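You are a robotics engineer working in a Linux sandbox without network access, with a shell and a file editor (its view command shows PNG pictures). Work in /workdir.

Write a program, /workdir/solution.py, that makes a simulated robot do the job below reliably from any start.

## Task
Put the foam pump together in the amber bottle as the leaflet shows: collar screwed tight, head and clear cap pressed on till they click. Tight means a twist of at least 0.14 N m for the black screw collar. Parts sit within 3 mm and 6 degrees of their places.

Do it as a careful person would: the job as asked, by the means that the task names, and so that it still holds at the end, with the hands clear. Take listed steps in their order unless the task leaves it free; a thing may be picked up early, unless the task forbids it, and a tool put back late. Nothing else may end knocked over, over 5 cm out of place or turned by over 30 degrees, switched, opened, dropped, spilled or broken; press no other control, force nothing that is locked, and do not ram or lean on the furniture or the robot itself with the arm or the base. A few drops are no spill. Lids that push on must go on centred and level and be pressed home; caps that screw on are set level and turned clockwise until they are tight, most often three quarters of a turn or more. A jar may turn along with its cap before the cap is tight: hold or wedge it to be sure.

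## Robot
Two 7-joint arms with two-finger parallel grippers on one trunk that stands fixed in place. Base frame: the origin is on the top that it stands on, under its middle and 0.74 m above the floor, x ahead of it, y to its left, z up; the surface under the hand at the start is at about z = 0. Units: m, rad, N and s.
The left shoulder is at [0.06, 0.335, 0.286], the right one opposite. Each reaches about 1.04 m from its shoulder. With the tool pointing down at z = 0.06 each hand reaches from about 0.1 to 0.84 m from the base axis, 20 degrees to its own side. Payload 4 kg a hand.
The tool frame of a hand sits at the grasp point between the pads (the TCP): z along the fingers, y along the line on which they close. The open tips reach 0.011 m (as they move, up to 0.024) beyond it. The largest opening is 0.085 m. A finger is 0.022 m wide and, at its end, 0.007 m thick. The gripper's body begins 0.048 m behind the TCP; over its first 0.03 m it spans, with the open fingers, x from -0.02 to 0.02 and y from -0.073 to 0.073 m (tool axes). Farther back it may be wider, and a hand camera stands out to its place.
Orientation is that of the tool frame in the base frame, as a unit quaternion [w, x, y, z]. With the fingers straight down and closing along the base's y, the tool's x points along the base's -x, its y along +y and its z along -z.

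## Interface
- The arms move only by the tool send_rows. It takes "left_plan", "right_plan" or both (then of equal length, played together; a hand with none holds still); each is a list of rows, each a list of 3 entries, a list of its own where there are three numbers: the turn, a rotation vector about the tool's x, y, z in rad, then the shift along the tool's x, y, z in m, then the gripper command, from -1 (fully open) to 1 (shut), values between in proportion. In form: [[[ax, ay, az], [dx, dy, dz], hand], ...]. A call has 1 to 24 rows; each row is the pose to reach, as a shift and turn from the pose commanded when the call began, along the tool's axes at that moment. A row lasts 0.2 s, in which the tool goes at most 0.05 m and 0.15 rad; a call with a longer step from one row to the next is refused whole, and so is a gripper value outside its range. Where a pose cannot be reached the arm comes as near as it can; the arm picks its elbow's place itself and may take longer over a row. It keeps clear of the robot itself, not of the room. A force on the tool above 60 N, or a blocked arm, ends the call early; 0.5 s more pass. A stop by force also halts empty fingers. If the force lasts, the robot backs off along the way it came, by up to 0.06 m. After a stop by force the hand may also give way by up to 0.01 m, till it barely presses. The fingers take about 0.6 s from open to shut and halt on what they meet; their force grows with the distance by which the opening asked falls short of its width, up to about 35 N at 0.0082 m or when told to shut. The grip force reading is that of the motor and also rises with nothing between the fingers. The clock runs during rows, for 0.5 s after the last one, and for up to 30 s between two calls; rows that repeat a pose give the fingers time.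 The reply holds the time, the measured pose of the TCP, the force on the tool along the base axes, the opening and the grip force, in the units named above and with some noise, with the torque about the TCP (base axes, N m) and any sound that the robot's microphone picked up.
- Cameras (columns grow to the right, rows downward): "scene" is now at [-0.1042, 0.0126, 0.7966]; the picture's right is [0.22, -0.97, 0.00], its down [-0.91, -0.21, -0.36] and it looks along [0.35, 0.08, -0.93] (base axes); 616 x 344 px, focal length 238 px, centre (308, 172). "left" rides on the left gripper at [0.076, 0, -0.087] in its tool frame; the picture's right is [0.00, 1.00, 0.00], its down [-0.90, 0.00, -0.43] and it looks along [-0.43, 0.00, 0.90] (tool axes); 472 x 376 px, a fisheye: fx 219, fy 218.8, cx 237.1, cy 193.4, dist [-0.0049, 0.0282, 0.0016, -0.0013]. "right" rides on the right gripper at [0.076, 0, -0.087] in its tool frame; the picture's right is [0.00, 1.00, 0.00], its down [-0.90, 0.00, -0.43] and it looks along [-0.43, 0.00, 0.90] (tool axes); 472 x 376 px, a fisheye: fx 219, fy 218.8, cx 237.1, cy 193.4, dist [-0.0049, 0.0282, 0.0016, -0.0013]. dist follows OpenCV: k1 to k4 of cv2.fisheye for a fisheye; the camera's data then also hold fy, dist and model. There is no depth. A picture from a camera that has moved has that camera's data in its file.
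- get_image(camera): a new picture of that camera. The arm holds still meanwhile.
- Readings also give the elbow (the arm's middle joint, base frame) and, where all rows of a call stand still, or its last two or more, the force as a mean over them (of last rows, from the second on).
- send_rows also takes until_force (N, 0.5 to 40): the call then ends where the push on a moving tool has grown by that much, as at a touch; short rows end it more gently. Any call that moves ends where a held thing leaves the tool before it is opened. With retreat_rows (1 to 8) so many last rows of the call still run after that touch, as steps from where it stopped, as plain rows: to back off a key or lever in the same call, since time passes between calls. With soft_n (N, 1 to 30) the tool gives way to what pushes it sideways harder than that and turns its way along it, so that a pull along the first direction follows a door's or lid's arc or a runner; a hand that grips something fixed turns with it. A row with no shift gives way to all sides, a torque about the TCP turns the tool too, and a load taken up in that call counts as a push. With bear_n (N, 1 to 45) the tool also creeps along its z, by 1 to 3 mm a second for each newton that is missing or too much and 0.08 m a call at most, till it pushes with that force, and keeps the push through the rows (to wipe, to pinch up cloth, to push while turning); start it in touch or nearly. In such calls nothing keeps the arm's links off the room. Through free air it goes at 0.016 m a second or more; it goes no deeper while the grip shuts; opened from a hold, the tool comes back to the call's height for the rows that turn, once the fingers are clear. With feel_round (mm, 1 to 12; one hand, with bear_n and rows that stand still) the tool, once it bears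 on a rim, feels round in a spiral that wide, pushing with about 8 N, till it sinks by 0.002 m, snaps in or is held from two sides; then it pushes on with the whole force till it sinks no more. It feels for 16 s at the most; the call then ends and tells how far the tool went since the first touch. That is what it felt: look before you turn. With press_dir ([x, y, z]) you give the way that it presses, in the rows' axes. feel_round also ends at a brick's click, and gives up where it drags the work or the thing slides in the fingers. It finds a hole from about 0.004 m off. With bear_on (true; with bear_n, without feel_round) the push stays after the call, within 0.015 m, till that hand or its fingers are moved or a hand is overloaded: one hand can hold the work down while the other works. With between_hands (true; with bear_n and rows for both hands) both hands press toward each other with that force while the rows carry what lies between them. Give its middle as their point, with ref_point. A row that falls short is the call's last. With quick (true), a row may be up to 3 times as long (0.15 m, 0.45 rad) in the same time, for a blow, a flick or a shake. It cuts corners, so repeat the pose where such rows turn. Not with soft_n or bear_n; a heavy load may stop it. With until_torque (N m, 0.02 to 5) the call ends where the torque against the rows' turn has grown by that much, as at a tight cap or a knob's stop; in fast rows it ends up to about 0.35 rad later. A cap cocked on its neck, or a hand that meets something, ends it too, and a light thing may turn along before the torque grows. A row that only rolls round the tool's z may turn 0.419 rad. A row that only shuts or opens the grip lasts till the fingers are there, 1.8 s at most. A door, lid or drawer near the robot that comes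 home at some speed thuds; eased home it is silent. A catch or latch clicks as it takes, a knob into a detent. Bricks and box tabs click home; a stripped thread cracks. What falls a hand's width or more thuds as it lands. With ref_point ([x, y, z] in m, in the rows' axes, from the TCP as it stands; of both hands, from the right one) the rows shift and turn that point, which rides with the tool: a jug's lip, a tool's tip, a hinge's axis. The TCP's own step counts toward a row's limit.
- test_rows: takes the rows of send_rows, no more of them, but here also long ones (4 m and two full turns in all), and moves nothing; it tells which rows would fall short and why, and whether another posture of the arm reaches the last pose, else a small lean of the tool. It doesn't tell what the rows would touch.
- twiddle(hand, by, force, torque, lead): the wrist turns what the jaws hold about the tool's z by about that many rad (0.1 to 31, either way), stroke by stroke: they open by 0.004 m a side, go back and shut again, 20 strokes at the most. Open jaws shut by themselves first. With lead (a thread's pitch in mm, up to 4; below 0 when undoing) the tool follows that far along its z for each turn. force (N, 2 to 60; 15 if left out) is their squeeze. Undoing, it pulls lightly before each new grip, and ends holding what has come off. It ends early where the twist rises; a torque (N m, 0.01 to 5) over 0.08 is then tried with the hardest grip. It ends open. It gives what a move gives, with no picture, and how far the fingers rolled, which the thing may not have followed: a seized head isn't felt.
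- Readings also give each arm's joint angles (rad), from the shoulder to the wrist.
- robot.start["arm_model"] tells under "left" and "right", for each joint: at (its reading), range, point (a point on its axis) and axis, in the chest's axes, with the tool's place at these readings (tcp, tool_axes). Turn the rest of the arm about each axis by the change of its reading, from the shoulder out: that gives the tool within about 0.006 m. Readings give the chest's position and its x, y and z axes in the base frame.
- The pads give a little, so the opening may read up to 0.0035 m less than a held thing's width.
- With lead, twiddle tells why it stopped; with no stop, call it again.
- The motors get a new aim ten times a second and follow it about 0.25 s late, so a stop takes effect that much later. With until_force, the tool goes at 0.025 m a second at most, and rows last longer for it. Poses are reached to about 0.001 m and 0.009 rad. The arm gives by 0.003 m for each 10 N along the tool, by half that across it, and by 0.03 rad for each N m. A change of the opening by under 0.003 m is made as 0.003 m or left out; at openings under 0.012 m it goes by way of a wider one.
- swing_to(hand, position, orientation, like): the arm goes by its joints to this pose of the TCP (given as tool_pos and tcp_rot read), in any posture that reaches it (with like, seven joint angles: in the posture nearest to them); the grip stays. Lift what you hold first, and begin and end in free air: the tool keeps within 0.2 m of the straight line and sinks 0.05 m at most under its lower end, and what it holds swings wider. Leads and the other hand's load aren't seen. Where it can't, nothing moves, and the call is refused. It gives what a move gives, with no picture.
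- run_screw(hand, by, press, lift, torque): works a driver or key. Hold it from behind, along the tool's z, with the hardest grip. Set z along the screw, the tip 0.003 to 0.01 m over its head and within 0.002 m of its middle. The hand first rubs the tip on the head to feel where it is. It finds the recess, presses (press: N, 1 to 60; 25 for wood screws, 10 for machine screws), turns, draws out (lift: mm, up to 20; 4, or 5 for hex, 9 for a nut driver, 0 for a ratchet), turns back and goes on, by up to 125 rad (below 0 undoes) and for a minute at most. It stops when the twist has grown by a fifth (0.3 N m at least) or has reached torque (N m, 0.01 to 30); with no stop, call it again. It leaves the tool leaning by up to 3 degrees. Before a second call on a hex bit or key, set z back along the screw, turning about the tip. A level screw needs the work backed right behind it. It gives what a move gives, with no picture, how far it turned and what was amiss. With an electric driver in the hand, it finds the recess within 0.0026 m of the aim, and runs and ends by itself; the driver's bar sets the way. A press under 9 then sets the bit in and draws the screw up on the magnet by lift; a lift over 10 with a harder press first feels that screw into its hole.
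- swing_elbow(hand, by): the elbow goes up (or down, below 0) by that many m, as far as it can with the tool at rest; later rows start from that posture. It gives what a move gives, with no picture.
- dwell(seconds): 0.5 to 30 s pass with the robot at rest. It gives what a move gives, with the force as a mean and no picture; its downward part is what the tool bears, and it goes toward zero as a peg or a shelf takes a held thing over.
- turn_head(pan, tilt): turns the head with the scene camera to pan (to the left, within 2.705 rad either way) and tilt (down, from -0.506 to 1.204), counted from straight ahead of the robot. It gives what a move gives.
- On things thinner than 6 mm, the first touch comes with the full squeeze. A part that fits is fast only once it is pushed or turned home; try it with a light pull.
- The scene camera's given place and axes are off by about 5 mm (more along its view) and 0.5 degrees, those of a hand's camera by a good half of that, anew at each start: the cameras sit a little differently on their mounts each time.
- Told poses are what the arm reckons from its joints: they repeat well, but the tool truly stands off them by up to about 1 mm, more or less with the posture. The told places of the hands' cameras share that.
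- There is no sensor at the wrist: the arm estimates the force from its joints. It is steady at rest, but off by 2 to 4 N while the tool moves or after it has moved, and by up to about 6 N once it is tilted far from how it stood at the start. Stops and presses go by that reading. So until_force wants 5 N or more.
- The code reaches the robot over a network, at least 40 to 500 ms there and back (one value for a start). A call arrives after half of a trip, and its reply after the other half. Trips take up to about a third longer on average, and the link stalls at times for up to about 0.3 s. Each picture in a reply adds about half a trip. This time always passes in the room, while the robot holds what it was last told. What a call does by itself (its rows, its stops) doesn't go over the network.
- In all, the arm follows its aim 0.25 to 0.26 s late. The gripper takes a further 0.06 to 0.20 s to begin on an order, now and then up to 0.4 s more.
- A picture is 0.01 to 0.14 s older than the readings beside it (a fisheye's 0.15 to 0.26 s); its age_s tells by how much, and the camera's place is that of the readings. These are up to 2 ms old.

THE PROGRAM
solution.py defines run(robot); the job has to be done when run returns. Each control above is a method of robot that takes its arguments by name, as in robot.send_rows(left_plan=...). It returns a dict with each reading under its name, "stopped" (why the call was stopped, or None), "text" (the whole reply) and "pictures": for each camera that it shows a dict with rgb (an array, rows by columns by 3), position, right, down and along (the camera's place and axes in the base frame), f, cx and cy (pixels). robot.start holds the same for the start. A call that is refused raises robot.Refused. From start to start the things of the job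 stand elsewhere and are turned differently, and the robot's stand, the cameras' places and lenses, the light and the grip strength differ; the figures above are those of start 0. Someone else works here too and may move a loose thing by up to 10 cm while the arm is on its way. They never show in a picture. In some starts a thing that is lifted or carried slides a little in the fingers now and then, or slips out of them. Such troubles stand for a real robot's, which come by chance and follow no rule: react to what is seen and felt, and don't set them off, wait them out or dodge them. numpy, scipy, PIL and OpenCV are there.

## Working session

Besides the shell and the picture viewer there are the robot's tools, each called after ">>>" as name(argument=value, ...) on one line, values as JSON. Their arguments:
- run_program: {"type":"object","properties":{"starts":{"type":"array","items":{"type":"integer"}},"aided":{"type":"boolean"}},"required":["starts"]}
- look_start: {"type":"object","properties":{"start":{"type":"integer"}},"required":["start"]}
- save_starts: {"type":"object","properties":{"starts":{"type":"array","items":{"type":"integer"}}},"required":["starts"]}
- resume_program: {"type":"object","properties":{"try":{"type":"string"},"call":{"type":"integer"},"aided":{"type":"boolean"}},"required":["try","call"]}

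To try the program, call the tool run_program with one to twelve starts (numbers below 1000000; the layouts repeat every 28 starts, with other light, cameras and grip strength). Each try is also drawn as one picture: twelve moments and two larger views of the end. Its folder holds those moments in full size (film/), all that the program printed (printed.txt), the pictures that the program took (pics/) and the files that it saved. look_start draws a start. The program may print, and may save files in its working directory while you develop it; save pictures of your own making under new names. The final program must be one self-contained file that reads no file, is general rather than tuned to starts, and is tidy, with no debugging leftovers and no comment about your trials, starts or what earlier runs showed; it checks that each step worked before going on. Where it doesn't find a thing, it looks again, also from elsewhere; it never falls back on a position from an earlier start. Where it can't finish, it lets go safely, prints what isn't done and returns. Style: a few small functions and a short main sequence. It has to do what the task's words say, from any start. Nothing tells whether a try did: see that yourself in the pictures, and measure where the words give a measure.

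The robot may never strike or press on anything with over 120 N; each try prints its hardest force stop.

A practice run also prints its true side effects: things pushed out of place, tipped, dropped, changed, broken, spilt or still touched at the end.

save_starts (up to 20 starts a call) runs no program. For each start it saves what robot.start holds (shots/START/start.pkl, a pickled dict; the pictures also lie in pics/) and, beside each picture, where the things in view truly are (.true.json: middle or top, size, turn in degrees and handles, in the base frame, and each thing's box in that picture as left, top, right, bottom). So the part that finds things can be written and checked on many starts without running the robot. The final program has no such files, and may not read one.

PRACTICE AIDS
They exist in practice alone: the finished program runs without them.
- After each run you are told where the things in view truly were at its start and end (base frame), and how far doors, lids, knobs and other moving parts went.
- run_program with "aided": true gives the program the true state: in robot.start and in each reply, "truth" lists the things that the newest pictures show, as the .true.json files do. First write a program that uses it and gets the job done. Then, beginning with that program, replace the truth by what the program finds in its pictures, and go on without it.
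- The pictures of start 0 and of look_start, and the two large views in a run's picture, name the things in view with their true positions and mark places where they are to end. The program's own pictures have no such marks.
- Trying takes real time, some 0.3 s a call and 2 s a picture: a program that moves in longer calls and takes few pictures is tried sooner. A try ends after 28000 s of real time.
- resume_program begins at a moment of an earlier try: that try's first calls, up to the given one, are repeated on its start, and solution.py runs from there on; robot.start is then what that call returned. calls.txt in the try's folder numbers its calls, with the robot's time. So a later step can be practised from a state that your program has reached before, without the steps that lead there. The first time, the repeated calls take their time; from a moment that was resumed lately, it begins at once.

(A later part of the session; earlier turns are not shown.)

```bash
cd /workdir && cat src/e_plan.py src/f_bench.py
```

```text
# ---------------------------------------------------------------- planning grasps

@dataclass
class Grasp:
    tool: np.ndarray          # the tool's pose in the part's frame
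    band: Band
    opening: float
    cost: float


def holds(band, tilt):
    """Tool poses at this tilt from a part's axis that hold the band, and what each lacks of a perfect hold."""
    heights = [band.low + 0.0102] if band is WALL else np.arange(band.low - 0.006, band.high + 0.008, 0.002)
    backs = np.arange(0, 0.011, 0.002) * np.sign(np.sin(tilt)) if abs(np.sin(tilt)) > 0.1 else [0]
    tools = pose([(-back, 0.0146 * (band is WALL), height) for back in backs for height in heights])
    tools = tools @ turn(Y, -tilt) @ TOOL_DOWN @ pose([0, 0, 0.01 - tip_reach(band.width)])
    x, _, z = np.moveaxis(carry(inv(tools), np.outer(np.linspace(band.low, band.high, 15), Z)), -1, 0)
    behind = tip_reach(band.width) - z
    inside = np.min([0.011 - np.abs(x), behind, 0.037 - behind], 0)
    depth, length = inside.max(-1), (inside > 0).mean(-1) * (band.high - band.low)
    lack = 2 * np.maximum(0, 1 - depth / 0.008) + np.maximum(0, 1 - length / 0.014) + np.maximum(0, 3 - length / 0.002)
    good = (depth > 0.0025) & (length > min(0.005, 0.8 * (band.high - band.low)))
    return tools[good], lack[good]


def release_height(part, width, tools, below, room=1.5 * MM):
    """How far above its seat the part has to be let go for the fingers to clear what is below."""
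    hand = np.vstack([hand_points(width), hand_points(width + 0.008)])
    heights = np.r_[np.arange(0, part.drop + MM / 2, MM), np.inf]
    clear = [gap(carry(lifted(tools, part.seat + part.proud + h), hand), below) > room - 2.5 * MM * (part is SEAL) for h in heights[:-1]]
    return heights[np.argmax(clear + [np.full(np.shape(clear[0]), True)], 0)]


def approach(tool):
    return pose(0.05 * unit(Z - tool[..., :3, 2])) @ tool


def best_grasp(part, band, place, options, costs, solids):
    """The cheapest of some like tool poses, if any fits, counting also how narrowly the hand gets there."""
    own = [] if band is WALL else moved(place, part.solids)
    wider = [(frame, half) for frame, half in own if half[0] > band.width / 2 + MM or np.isfinite(half[1]) and not len(band.azimuths)]
    tools, least = place @ options, (0.5 if band is WALL else 1.2) * MM
    shut = gap(carry(tools, hand_points(band.width)), solids + wider)
    order = np.argsort(costs + 100 * np.maximum(0, 0.005 - shut) + 100 * (shut < least))[:4]
    order, found = order[shut[order] > least], []
    for play in ((0.005,) if band is WALL else (0.009, 0.006, 0.004)) if len(order) else ():
        opening = band.width + 2 * play
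        way = np.linspace(tools[order], approach(tools[order]), 5)
        room = np.minimum(gap(carry(way, hand_points(opening)), solids + own).min(0), shut[order])
        total = costs[order] + 100 * np.maximum(0, 0.005 - room) + 20 * np.maximum(0, 0.012 - room) + 40 * (0.009 - play)
        found += [Grasp(options[i], band, opening, cost) for i, cost, fits in zip(order, total, room > least) if fits]
        if room[0] > 0.005:
            break
    return sorted(found, key=lambda grasp: grasp.cost)[:1]


def grasps(part, place, solids, below=None):
    """Grasps of a part where it lies, cheapest first; with below, only such as can also put it into the bottle."""
    solids = nearby(solids + MAST + ARM_BASES, place[:3, 3], 0.3)
    kinds, found, drops = [], [], {}
    for band in part.bands:
        for tilt in [0] if band is WALL else np.radians(np.arange(-165, 181, 15)):
            tools, lack = holds(band, tilt)
            azimuths = band.azimuths if len(band.azimuths) else np.arctan2(place[2, 1], place[2, 0]) + around(24)
            for frame in band.frame @ turn(Z, azimuths) if len(tools) else []:
                up = (place @ frame @ tools[0])[2, :3]
                if up[2] < 0.01 and abs(up[1]) < 0.45:
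                    awkward = 0.8 * (1 + up[2]) + 0.25 * abs(tilt) + 1.5 * max(0, -up[0]) + 2 * abs(up[1])
                    kinds.append((band, tilt, frame @ tools, lack + awkward))
    for band, tilt, options, costs in sorted(kinds, key=lambda kind: kind[3].min()):
        found.sort(key=lambda grasp: -grasp.cost)
        while found and found[-1].cost < costs.min() + 0.3:
            yield found.pop()
        if (band, tilt) not in drops:
            drops[band, tilt] = 0 if below is None else release_height(part, band.width, options, below)
        costs = costs + 30 * drops[band, tilt]
        if costs.min() < np.inf:
            found += best_grasp(part, band, place, options[costs < np.inf], costs[costs < np.inf], solids)
    yield from sorted(found, key=lambda grasp: grasp.cost)


# ---------------------------------------------------------------- the two arms in the room

def best_of(options, count):
    """The cheapest of the first few options that exist; an option begins with its cost."""
    return min(itertools.islice(filter(None, options), count), key=lambda option: option[0], default=None)


class Bench:
    """The arms, what is known of the room and the things, and moves that keep clear of them."""

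    def __init__(self, robot):
        self.clues = {}       # where parts were when they got lost
        self.robot, self.arms = robot, [Arm(robot, side, self.clues) for side in ("left", "right")]
        self.room, self.table = list(TABLE), None
        self.places, self.parking = {}, {}
        self.fitted = {}      # the parts in the bottle, with the heights of their feet

    def other(self, arm):
        return self.arms[arm is self.arms[0]]

    def holder(self):
        return next((arm for arm in self.arms if arm.part), None)

    def whereabouts(self, thing):
        """The point of the table over which a thing was last known to be."""
        point = middle_of(thing, self.places[thing]) if thing in self.places else self.clues.get(thing, self.station(thing)[:3, 3])
        return point * [1, 1, 0]

    def station(self, part):
        return self.places[BOARD] @ pose(MM * np.array(STATIONS[part]))

    def on_bottle(self, part):
        return part in self.fitted or not self.holder() and norm(self.whereabouts(part) - self.whereabouts(BOTTLE)) < 0.035

    def clicked(self):
        return any(arm.clicked for arm in self.arms)

    def stack(self):
        """The bottle and the parts put in so far, in the bottle's frame."""
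        return BOTTLE.solids + SHOULDER + [solid for part, height in self.fitted.items() for solid in moved(pose(height * Z), part.solids)]

    def things(self, *without):
        shapes = {BOTTLE: self.stack(), LEAFLET: EASEL}
        return [solid for thing, place in self.places.items() if thing not in without for solid in moved(place, shapes.get(thing, thing.solids))]

    def solids(self, *without):
        return self.room + self.things(*without)

    def reach(self, arm, tools, solids, other=None):
        """Cost and posture for the first of some tool poses, such that the rest follow from it by short moves."""
        first = q = arm.chain.postures(tools[0])
        if not len(first):
            return None
        other = self.parked_balls(self.other(arm)) if other is None else other
        bulk, room, slack = np.array([ball for ball in hand_balls(0.05) if ball[3] > 0.02]), np.ones(len(q)), np.ones(len(q))
        for tool in tools:
            q, there = arm.chain.follow(q, tool)
            room = np.minimum(room, np.where(there, arm.clearance(q, solids, other, bulk), -1))
            slack = np.minimum(slack, arm.chain.slack(q))
            good = (room > 0.003) & (slack > 0.04)
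            first, q, room, slack = first[good], q[good], room[good], slack[good]
            if not len(q):
                return None
        travel = norm((first - arm.q) * JOINT_WEIGHTS, axis=1)
        detour = np.maximum(0, -arm.clearance((first + arm.q) / 2, solids, other, bulk))
        cost = 0.12 * travel + 5 * detour + 25 * np.maximum(0, 0.04 - room) + 3 * np.maximum(0, 0.3 - slack) + 2 * np.maximum(0, 0.4 - np.abs(q[:, 5]))
        cost += sum(np.maximum(0, 2 - norm((first - posture) * JOINT_WEIGHTS, axis=1)) for posture in arm.shunned)
        return cost.min(), first[cost.argmin()]

    def clearance(self, arm):
        solids, other, hand = self.solids(), self.other(arm).balls(), arm.hand()
        return lambda q: arm.clearance(q, solids, other, hand)

    def way(self, arm, q, margins=(0.025, 0.018, 0.012, 0.008), rounds=60):
        return next(filter(None, (route(arm.chain, arm.q, q, self.clearance(arm), margin, rounds) for margin in margins)), [])

    def go(self, arm, q):
        """Swing an arm to a posture by a free way, found anew where the arm leaves the planned one."""
        target = arm.chain.forward(q[None])[0][0]
        for attempt in range(4):
            if attempt:
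                side = arm.chain.within(arm.q + 0.25 * random.standard_normal((40, 7)))
                all(map(arm.swing, self.way(arm, side[self.clearance(arm)(side).argmax()], rounds=10)))
            all(map(arm.swing, self.way(arm, q)))
            if np.abs(arm.tool - target).max() < 0.02:
                return
        arm.shunned.append(q)
        raise Trouble(f"no free way for the {arm.side} arm")

    def furnish(self, table):
        """Take the room from the table's outline: an edge far from the arms' bases stands at a wall with a shelf."""
        self.table, (frame, half) = block(table, [0.8, 1.22, 1]), (table, TOP.solids[0][1])
        for axis, sign in itertools.product((0, 1), (1, -1)):
            out = sign * frame[:3, axis]
            edge, facing = frame[:3, 3] @ out + half[axis], turn(Z, np.arctan2(out[1], out[0]))
            self.room.append(block(facing @ pose([edge + 0.95, 0, 0]), [1, 6, 6]))
            if min(edge - base[:3, 3] @ out for base, _ in ARM_BASES) > 0.15:
                fixtures = block(facing @ pose([edge + 0.5, 0, 0]), [1, 6, 6]), block(facing @ pose([edge + 0.3, 0, 1.645]), [1, 6, 2])
                self.room += [solid for solid in fixtures if min(gap(arm.balls(), [solid]) for arm in self.arms) > -0.025]
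        for arm in self.arms:
            for joint in (1, 2) if distance(arm.chain.points[3], self.room) < 0.08 else ():      # it can't straighten up to change sides
                (arm.chain.high if arm.q[joint] < 0 else arm.chain.low)[joint] = 0

    def choose_parking(self, arm):
        """A roomy, compact posture above the things and away from the work, and easy to get to from the way the arm stands."""
        work, clearance = (self.places[BOARD][:3, 3] + self.places[BOTTLE][:3, 3]) / 2, self.clearance(arm)

        def merit(changes):
            q = arm.chain.within(arm.q + changes)
            tool, joints, _ = arm.chain.forward(q)
            points = np.concatenate([link_balls(tool, joints)[:, 4:, :3], tool[:, None, :3, 3]], 1)
            span, heights = norm(points[..., :2] - arm.chain.points[0][:2], axis=2).max(1), points[..., 2]
            excess = np.maximum(0, [span - 0.42, 0.38 - heights.min(1), heights.max(1) - 0.8, heights[:, -1] - 0.6]).sum(0)
            away = np.minimum(distance(points, [rod(work, work + 0.6 * Z, 0)]), 0.6)
            return away.mean(1) + away.min(1) + 10 * np.minimum(clearance(q), 0.05) - 5 * excess - 0.05 * norm(changes, axis=1)
        options = (arm.chain.within(arm.q + climb(merit, np.array([0.9, 0.5, 0.8, 0.5, 0.5, 0.5, 0.5]), 10, 450)) for _ in range(10))
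        self.parking[arm] = next((q for q in options if self.way(arm, q, [0.02], 10)), arm.q)

    def parked_balls(self, arm):
        tool, joints, _ = arm.chain.forward(self.parking[arm][None])
        return np.vstack([link_balls(tool, joints)[0], carry(tool[0], hand_balls(OPEN))])

    def parked(self, arm):
        return np.abs(arm.q - self.parking[arm]).max() < 0.2

    def park(self, arm):
        if not self.parked(arm):
            self.go(arm, self.parking[arm])

    def send(self, arm, q):
        """Bring one arm to a posture with the other out of its way."""
        self.park(self.other(arm))
        self.go(arm, q)

    def plan_look(self, point, span, leans, arms, dislike, other=None):
        """Cost, arm and posture for a clear sight of a point; dislike puts a cost on the direction that it is seen from."""
        solids, screens = self.solids(), [solid for solid in self.things() if norm((solid[0][:3, 3] - point)[:2]) > 0.02]

        def option(arm):
            frame = turn(Z, random.uniform(0, 7)) @ turn(Y, random.uniform(*leans)) @ turn(Z, random.uniform(0, 7))
            eye = point + span * frame[:3, 2]
            tool = pose(eye) @ frame @ TOOL_DOWN @ turn(Y, 0.15) @ pose(-CAMERA_PLACE)
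            hand, sight = carry(tool, arm.hand()), [rod(eye, point + 0.05 * frame[:3, 2], 0.01)]
            clear = first_hit(eye, -frame[None, :3, 2], screens + MAST + ARM_BASES)[0] > span - 0.04 and gap(hand, solids + MAST + ARM_BASES) > 0.025
            found = clear and (other is None or min(apart(hand, other) - 0.03, gap(other, sight)) > 0) and self.reach(arm, [tool], solids, other)
            if found and gap(link_balls(*arm.chain.forward(found[1][None])[:2])[0], sight) > 0:
                return found[0] + dislike(frame[:3, 2]) + 0.5 * (not self.parked(self.other(arm))), arm, found[1]
        return best_of((option(arm) for _ in range(200) for arm in arms), 16)

    def plan_pick(self, arm, part, grasp):
        tool = self.places[part] @ grasp.tool
        return self.reach(arm, [approach(tool), tool, lifted(tool, self.lift(part))], self.solids(part))

    def lift(self, part):
        """How far a part has to rise to come free of what it stands on or in."""
        balls, heights = carry(self.places[part], balls_of(part.solids)), np.arange(0.04, 0.14, 0.01)
        free = gap(carry(pose(np.outer(heights, Z)), balls), self.solids(part)) > 0.005
        return heights[np.argmax(free)]

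    def plan_put(self, arm, part, grasp, count=24):
        """Cost, posture and the part's pose at its seat."""
        solids, hand = self.solids(part, BOTTLE), hand_balls(grasp.band.width + 0.008)
        rise = self.hover_height(part)

        def option(yaw):
            seat = lifted(self.places[BOTTLE], part.seat) @ turn(Z, yaw)
            tools = lifted(seat @ grasp.tool, np.array([rise, 0.0, 0.05]))
            found = gap(carry(tools, hand), solids + MAST + ARM_BASES).min() > 0.008 and self.reach(arm, tools, solids)
            return found and (*found, seat)
        return best_of(map(option, around(24)[np.arange(24) * 7 % 24]), count)

    def hover_height(self, part):
        """How far above its seat a part is well clear of the bottle and what sticks out of it."""
        return top_of(self.stack()) + 0.025 - part.seat

    def plan_direct(self, part):
        """Cost, arm, grasp and posture for taking a part so that it can go straight into the bottle."""
        puts = {}

        def option(grasp, arm):
            pick, key = self.plan_pick(arm, part, grasp), (arm, *np.round(grasp.tool[2, :3], 2))
            if pick and key not in puts:
                puts[key] = self.plan_put(arm, part, grasp, 3)
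            return pick and puts[key] and (grasp.cost + pick[0] + puts[key][0], arm, grasp, pick[1])
        choices = grasps(part, self.places[part], self.solids(part), self.stack())
        return best_of((option(grasp, arm) for grasp in choices for arm in self.arms), 8)

    def free_spots(self, arm, part):
        """Free places on the table, best first: roomy, near the bottle and in easy reach, above all of this arm."""
        grid = np.stack(np.meshgrid(np.arange(0.1, 0.6, 0.025), np.arange(-0.6, 0.5, 0.025), [0.012]), -1).reshape(-1, 3)
        things = self.solids(part)[1:] + MAST + ARM_BASES
        room = np.minimum(distance(grid[:, None] + np.outer([0, 0.08], Z), things).min(1), -distance(grid, [self.table]))
        spans = np.array([norm((grid - own.chain.points[0])[:, :2], axis=1) for own in (arm, self.other(arm))])
        cost = 20 * np.maximum(0, 0.11 - room) + norm(grid - self.places[BOTTLE][:3, 3], axis=1)
        cost += [10, 1] @ np.maximum(0, np.abs(spans - 0.46) - 0.17) + random.uniform(0, 0.1, len(grid))
        order = np.argsort(cost)
        return grid[order[room[order] > 0.05]][:5] * [1, 1, 0]

    def plan_set_down(self, arm, part, grasp, standing):
        """Cost, posture and the part's pose for setting it on the table, on its foot or else on its side."""
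        solids = self.solids(part)
        hand = np.vstack([hand_points(grasp.band.width), hand_points(grasp.band.width + 0.012)])

        def option(spot, yaw):
            place = pose(spot) @ turn(Z, yaw) @ rest
            tools = lifted(place @ grasp.tool, np.array([0.05, 0.001]))
            clear = gap(carry(tools, hand), solids + MAST + ARM_BASES).min() > 0.5 * MM
            found = clear and self.reach(arm, tools, solids)
            return found and (*found, place)
        rest = np.eye(4) if standing else lying(part) @ turn(Z, -np.arctan2(grasp.tool[1, 2], grasp.tool[0, 2]))
        if (rest @ grasp.tool)[2, 2] < -0.2:
            return best_of(itertools.starmap(option, itertools.product(self.free_spots(arm, part), around(12))), 6)

    def plan_shift(self, part, standing):
        """Cost, arm, grasp and posture for taking a part so that it can be set down in a better way."""
        puts = {}

        def option(grasp, arm):
            pick, key = self.plan_pick(arm, part, grasp), (arm, *np.round(grasp.tool[2], 3))
            if pick and key not in puts:
                puts[key] = self.plan_set_down(arm, part, grasp, standing)
            return pick and puts[key] and (grasp.cost + pick[0] + puts[key][0], arm, grasp, pick[1])
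        choices = grasps(part, self.places[part], self.solids(part))
        return best_of((option(grasp, arm) for grasp in choices for arm in self.arms), 4)

    def plan_above(self, arm, height, other=None, count=12):
        """Cost, arm, posture and tool pose for working straight down on the bottle's axis."""
        solids = self.solids(BOTTLE)

        def option(yaw):
            tool = lifted(self.places[BOTTLE], height) @ turn(Z, yaw) @ TOOL_DOWN
            found = self.reach(arm, lifted(tool, np.array([0.04, -0.01])), solids, other)
            return found and (found[0], arm, found[1], tool)
        return best_of(map(option, around(12)[np.arange(12) * 5 % 12]), count)

    def plan_hold(self, height):
        """Cost, arm, posture and tool pose for holding the bottle from the side so that the other arm can work above it."""
        solids = self.solids(BOTTLE)

        def option(arm, yaw, stance):
            tool = self.places[BOTTLE] @ turn(Z, yaw) @ stance
            way = np.array([approach(tool), tool])
            found = gap(carry(way, hand_balls(OPEN)), solids + MAST + ARM_BASES).min() > 0.004 and self.reach(arm, way, solids)
            return found and (found[0] - stance[2, 2], arm, found[1], tool)

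        def shared(cost, arm, q, tool):
            tools, joints, _ = arm.chain.forward(arm.chain.follow(q[None], tool)[0])
            above = self.plan_above(self.other(arm), height, link_balls(tools, joints)[0], 4)
            return above and (cost + above[0], arm, q, tool)
        options = filter(None, itertools.starmap(option, itertools.product(self.arms, around(72), BOTTLE_HOLDS)))
        return best_of(itertools.starmap(shared, sorted(options, key=lambda option: option[0])), 6)
```

```bash
cd /workdir && cat src/g_watch.py
```

```text
# ---------------------------------------------------------------- keeping track of the things

CONVINCING = {TOP: 0.3, LEAFLET: 0.3, BOARD: 0.08, HEAD: 0.06}
SURE = {BOTTLE: 80, SEAL: 100, BARREL: 80, SPRING: 22, PISTON: 60, COLLAR: 120, GAUZE: 14, HEAD: 60, CAP: 50}      # scores from close by
PADS_IN_CAMERA = np.array([0, 0.034, 0.104])
SEATED = {SEAL: 0.28, BARREL: 0.21, SPRING: 0.25, PISTON: 0.23, COLLAR: 0.13, GAUZE: 0.15, HEAD: 0.15, CAP: 0.12}


def convincing(thing, find):
    return find.quality > CONVINCING.get(thing, 0.1)


def calibrate(arm, picture):
    """Find how the hand's camera sits on its mount from where it sees the open fingers."""
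    view = View(picture, np.zeros((0, 4))).within(arm.tool)
    pads = fit([Match(PADS, view, [])], np.eye(4), [0.003, 0.003, 0.003, 0, 0, 0.004], blurs=(BLURS[0], *BLURS))
    arm.camera_error = inv(view.frame) @ inv(pads.place) @ view.frame


def picture_of(bench, camera):
    return bench.robot.get_image(camera=camera)["pictures"][camera]


def view_of(bench, picture, arm=None, loaded=True):
    return View(picture, np.vstack([own.balls(loaded) for own in bench.arms]), arm)


def glance(bench, arm):
    return view_of(bench, picture_of(bench, arm.side), arm)


def look(bench, point, span, count, views=(), leans=(0, 0.6), arms=()):
    """Views of a point from several sides, added to those at hand; an arm that holds something does the looking itself."""
    views = list(views)

    def alike(way):
        return 5 * sum(max(0, 0.55 - norm(unit(view.eye - point) - way)) for view in views)
    for _ in range(count):
        plan = bench.plan_look(point, span, leans, arms or [arm for arm in bench.arms if arm.part] or bench.arms, alike)
        if plan:
            with suppress(Trouble):
                bench.send(*plan[1:])
                views.append(glance(bench, plan[1]))
    require(views, "no hand can get a sight of the place")
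    return views


def matches_of(bench, thing, views, place, screens=[]):
    """The thing as it would show among the others, at about this place or in the open."""
    others, shape = MAST[:3] + ARM_BASES + bench.things(thing) + screens, assembly(bench) if thing is BOTTLE else thing
    return [Match(shape, view, others, nearby(others, middle_of(thing, place), 0.04 * (thing is not BOARD))) for view in views]


def assembly(bench):
    """The bottle with what shows of the parts in it, as one thing."""
    frames = [(pose(height * Z), part) for part, height in bench.fitted.items() if part is not SPRING]
    return replace(BOTTLE, solids=BOTTLE.solids + [solid for frame, part in frames for solid in moved(frame, part.solids)],
                   holes=[hole for frame, part in frames[-1:] for hole in moved(frame, part.holes)])


def ground_of(bench):
    return moved(bench.table[0], TOP.solids) + (moved(bench.places[BOARD], BOARD.solids) if BOARD in bench.places else [])


def scan_room(bench):
    """Find the table, the leaflet, the board and roughly the bottle with the head's camera, and with more views where it takes them."""
    views = [view_of(bench, bench.robot.start["pictures"][arm.side], arm) for arm in bench.arms]
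    places, others = {}, MAST[:3] + ARM_BASES
    for pans, tilt in (((-0.9, 0.9, 0), 1.2), ((-1.6, -0.45, 0.45), 1.0), ((-1.2, 1.3, 0), 0.8)):
        for pan in pans:
            bench.robot.turn_head(pan=pan, tilt=tilt)
            views.insert(0, view_of(bench, picture_of(bench, "scene")))
        for thing in (thing for thing in (TOP, LEAFLET, BOARD, BOTTLE) if thing not in places):
            matches = [Match(thing, view, others) for view in (views if thing is LEAFLET else views[:-2])]
            ground = moved(places[TOP], TOP.solids) if TOP in places else TABLE
            find = search(matches, 0.2 * X, 0.8, ground, count=2 if thing is TOP else 5, blurs=BLURS[:2])
            if convincing(thing, find):
                places[thing] = find.place
                others = others + moved(find.place, {TOP: [], LEAFLET: EASEL}.get(thing, thing.solids))
        if len(places) == 4:
            bench.furnish(places.pop(TOP))
            bench.places = places
            return
    raise Trouble("the table, the leaflet, the board and the bottle are not all in sight")


def refit(bench, thing, views, shift=0.003):
    """Refit the board or the leaflet, either way round, and seek it anew if it is not where it was; what stands on it goes with it."""
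    last = bench.places[thing]
    matches = matches_of(bench, thing, views, last)
    find = fit(matches, last, freedom(thing, shift, 3 * shift), blurs=(BLURS[0], *BLURS))
    if shift > 0.005 or not convincing(thing, find) and find.length > 300:
        start = find if convincing(thing, find) else search(matches, last[:3, 3], 0.15, TABLE)
        find = best_finds([fit(matches, start.place @ turn(Z, yaw), freedom(thing, 0.004, 0.01)) for yaw in (0, np.pi)], 1)[0]
    if convincing(thing, find) and find.length > 300:
        for other, place in bench.places.items():
            if other is thing or distance(bench.whereabouts(other), moved(last, thing.solids)) < MM:
                bench.places[other] = find.place @ inv(last) @ place


def spot(bench, thing, views, centre, radius):
    """Seek the bottle or a part in these views, on its station and on the ground within a circle; give the find if it convinces."""
    ground, station = ground_of(bench), bench.station(thing) if thing in PARTS else pose(Z)
    matches = matches_of(bench, thing, views, station)
    find = search(matches, centre, radius, ground, count=3)
    find.place = rested(thing, find.place, ground)
    whole = sum(Match(match.thing, match.view, []).outline(find.place, 0)[1].sum() for match in matches)
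    find.length = max(find.length, 0.6 * whole)      # a find that is mostly hidden proves little
    home = fit(matches, station, freedom(BOARD, 0.7 * MM, 0), blurs=BLURS[1:], rounds=3)
    find = home if home.score > 0.85 * find.score else find
    return find if convincing(thing, find) else None


def straighten(bench, views):
    """Turn each hand's camera about the pads, which leave that open, till all views agree on the board."""
    matches, used = matches_of(bench, BOARD, views, bench.places[BOARD]), [view.arm for view in views]
    spread = np.hstack([freedom(BOARD, 0.002, 0.01)] + [np.array([0, 0, 0, 0.01, 0.01, 0.004]) * (arm in used) for arm in bench.arms])
    for blur, share in zip((*BLURS, 0.0), (1, 0.5, 0.2, 0.1)):
        board = bench.places[BOARD]
        outlines = [match.outline(board, blur) for match in matches]

        def unpack(changes):
            turns = {arm: nudge(changes[..., k:k + 6], PADS_IN_CAMERA) for arm, k in zip(bench.arms, (6, 12))}
            return nudge(changes[..., :6], board[:3, 3]) @ board, turns

        def rate(changes):
            places, turns = unpack(changes)
            return sum(match.rate(outline, view.frame @ inv(view.frame @ turns[view.arm]) @ places, blur)
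                       for view, match, outline in zip(views, matches, outlines))
        bench.places[BOARD], turns = unpack(climb(rate, share * spread, rounds=10))
        for arm in bench.arms:
            arm.camera_error = arm.camera_error @ turns[arm]
        for view in views:
            view.frame = view.frame @ turns[view.arm]


def survey(bench):
    """Find the board, the bottle and the parts from above, keeping clear of where they may stand."""
    board, known, tube, views = bench.places[BOARD], bench.room, MM * np.r_[STATIONS[BARREL][:2], 0], []
    bench.room = known + [block(board, [0.6, 0.4, 0.14])] + moved(board, [rod(side * tube, side * tube + 0.135 * Z, 0.022) for side in (1, -1)])
    for arm, x in itertools.product(bench.arms, (0.15, 0.05, -0.05, -0.15)):
        with suppress(Trouble):
            views = look(bench, (board @ [x, 0, 0.03, 1])[:3], 0.27, 1, views, arms=[arm])
    bench.room = known
    require(views, "neither hand can get a sight of the board")
    refit(bench, BOARD, views, 0.008)
    straighten(bench, views)
    refit(bench, LEAFLET, views, 0.008)
    for thing in (BOTTLE, SEAL, GAUZE, COLLAR, PISTON, BARREL, HEAD, CAP, SPRING):
        find = spot(bench, thing, views, board[:3, 3], 0.35)
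        if find:
            bench.places[thing] = find.place


def hints(bench, thing):
    """Circles in which to seek a thing: where it was last seen, then wherever on the table it seems to show from farther off."""
    centre = bench.whereabouts(thing)
    yield centre, 0.13
    grid = carry(bench.table[0], np.array(list(itertools.product((-0.27, 0, 0.27), np.linspace(-0.48, 0.48, 5), [0]))))
    for point in grid[np.argsort(norm(grid - centre, axis=1))]:
        with suppress(Trouble):
            find = spot(bench, thing, look(bench, point, 0.3, 2), point, 0.21)
            if find:
                yield middle_of(thing, find.place) * [1, 1, 0], 0.04


def locate(bench, thing):
    """Find the bottle or a part from close by; from straight above, the spring can't be told from its socket."""
    height, leans = (0.09 if thing is BOTTLE else 0.03) * Z, (0.45, 0.75) if thing is SPRING else (0, 0.6)
    for centre, radius in hints(bench, thing):
        with suppress(Trouble):
            views = look(bench, centre + height, 0.2, 2, leans=leans)
            refit(bench, BOARD, views)
            refit(bench, LEAFLET, views + [view_of(bench, picture_of(bench, "scene"))])
            find = spot(bench, thing, views, centre, radius)
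            if find and find.score > SURE[thing]:
                bench.places[thing] = find.place
                return
    raise Trouble(f"the {thing.name} is nowhere to be seen")


def confirm(bench, thing, views, screens=[]):
    """Correct the place of a thing along the ground from fresh views, as far as they show it; it must not have gone."""
    place, doubt = bench.places[thing], 0.0004 if thing is SPRING else 0.002      # the spring's outline is too vague to go by
    find = triangulate(matches_of(bench, thing, views, place, screens), place, [doubt, doubt, 0.001 if views[1:] else 0.0004])
    if find.length > 60:
        require(convincing(thing, find), f"the {thing.name} is no longer where it was")
        line_up(views, find)
        level = (place - find.place)[2, 3]
        line_up(views, replace(find, misses=[-level * Z] * len(views)))
        bench.places[thing] = lifted(find.place, level)


def watchers(bench, arm):
    """The arms that see a part held over the bottle: the one that holds it, and the other if it can easily get to look from the side."""
    helper, point = bench.other(arm), (bench.places[BOTTLE] @ [0, 0, top_of(bench.stack()) + 0.02, 1])[:3]
    swept = np.vstack(carry(pose(np.outer([0, 0.5, 1], -bench.hover_height(arm.part) * Z)), arm.balls())) * [1, 1, 1, 1.4]
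    for _ in range(3):
        plan = bench.plan_look(point, 0.24, (0.9, 1.4), [helper], lambda way: 2 - 2 * abs(way @ arm.tool[:3, 1]), swept)
        way = plan and bench.way(helper, plan[2], [0.025], 15)
        with suppress(Trouble):
            if way and all(map(helper.swing, way)):
                return [helper, arm]
    return [arm]


def check_hold(bench, arm, views):
    """Correct how the part sits between the fingers, and line the views up on it."""
    close = fingers(arm.width) + moved(inv(arm.tool) @ bench.places[BOTTLE], bench.stack())
    matches = [Match(arm.part, view.within(arm.tool), [], close) for view in views]
    doubt = [MM, 0.3 * MM + abs(arm.width - arm.grasp.band.width) / 2, MM]
    find = triangulate(matches, inv(arm.grasp.tool), doubt)
    slid = best_finds([fit(matches, find.place, [0.004, 0, 0.004, 0, 0.12, 0], blurs=(BLURS[1], *BLURS[1:])) for _ in range(3)], 1)[0]
    slid = triangulate(matches, slid.place, doubt)
    if slid.score > 1.5 * find.score + 10:
        find = slid
    if convincing(arm.part, find):
        arm.grasp.tool = inv(find.place)
        line_up(views, find)
    for view in views:
        view.within(inv(arm.tool))


def spot_fitted(bench, part, views):
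    """The best find of a part at the top of the stack, seated or cocked."""
    guess = lifted(bench.places[BOTTLE], bench.fitted[part])
    below = moved(bench.places[BOTTLE], bench.stack()[:-len(part.solids)])
    matches = [Match(part, view, MAST[:3] + ARM_BASES + bench.things(BOTTLE), below) for view in views]
    starts = [guess @ turn(Z, yaw) for yaw in around(8 if part is HEAD else 1)]
    finds = [fit(matches, start, [MM, MM, 0.002, 0.02, 0.02, 0.3 * (part is HEAD)], blurs=BLURS[1:]) for start in starts]
    if best_finds(finds, 1)[0].quality < 0.15:
        finds += [fit(matches, lifted(guess, rise), [0.003, 0.003, 0.004, 0.15, 0.15, 0.1], blurs=(BLURS[1], *BLURS[1:])) for rise in np.arange(0, 0.03, 0.004)]
    return best_finds(finds, 1)[0]


def spring_shows(bench, views):
    """Whether the spring's end is seen from above in the barrel, whose empty bore is far darker than its rim."""
    def brightness(view, radius, height):
        ring = carry(bench.places[BOTTLE], radius * heading(around(24)) + height * Z)
        return sample(view.hues, view.pixels(ring)[None])[..., 2].mean()
    return np.mean([brightness(view, 0.0035, 0.118) - brightness(view, 0.013, 0.128) for view in views]) > -1.25


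def inspect(bench, part):
    """Make sure from two sides, in doubt from two more, that a part sits in the bottle; tell how far above its seat."""
    views, leans = [], (0.05, 0.25) if part is SPRING else (0.4, 0.9)
    bench.fitted.setdefault(part, part.seat + part.proud)
    bench.places.pop(part, None)
    for _ in range(2):
        views = look(bench, bench.places[BOTTLE][:3, 3] + (part.seat + part.height - 0.02) * Z, 0.18, 2, views, leans)
        confirm(bench, BOTTLE, views)
        find = spot_fitted(bench, part, views)
        top = (inv(bench.places[BOTTLE]) @ find.place @ [0, 0, part.height, 1])[:3] - (part.seat + part.height) * Z
        there = find.quality > SEATED[part] and top[2] > -0.005
        sits = norm(top[:2]) < 0.004 and top[2] < part.proud + 0.004 and find.place[2, 2] > 0.98
        if spring_shows(bench, views) if part is SPRING else there and sits:
            return top[2]
    del bench.fitted[part]
    bench.clues[part] = bench.places[BOTTLE][:3, 3]
    if there:
        bench.places[part] = find.place
    raise Trouble("it is not in its place")
```

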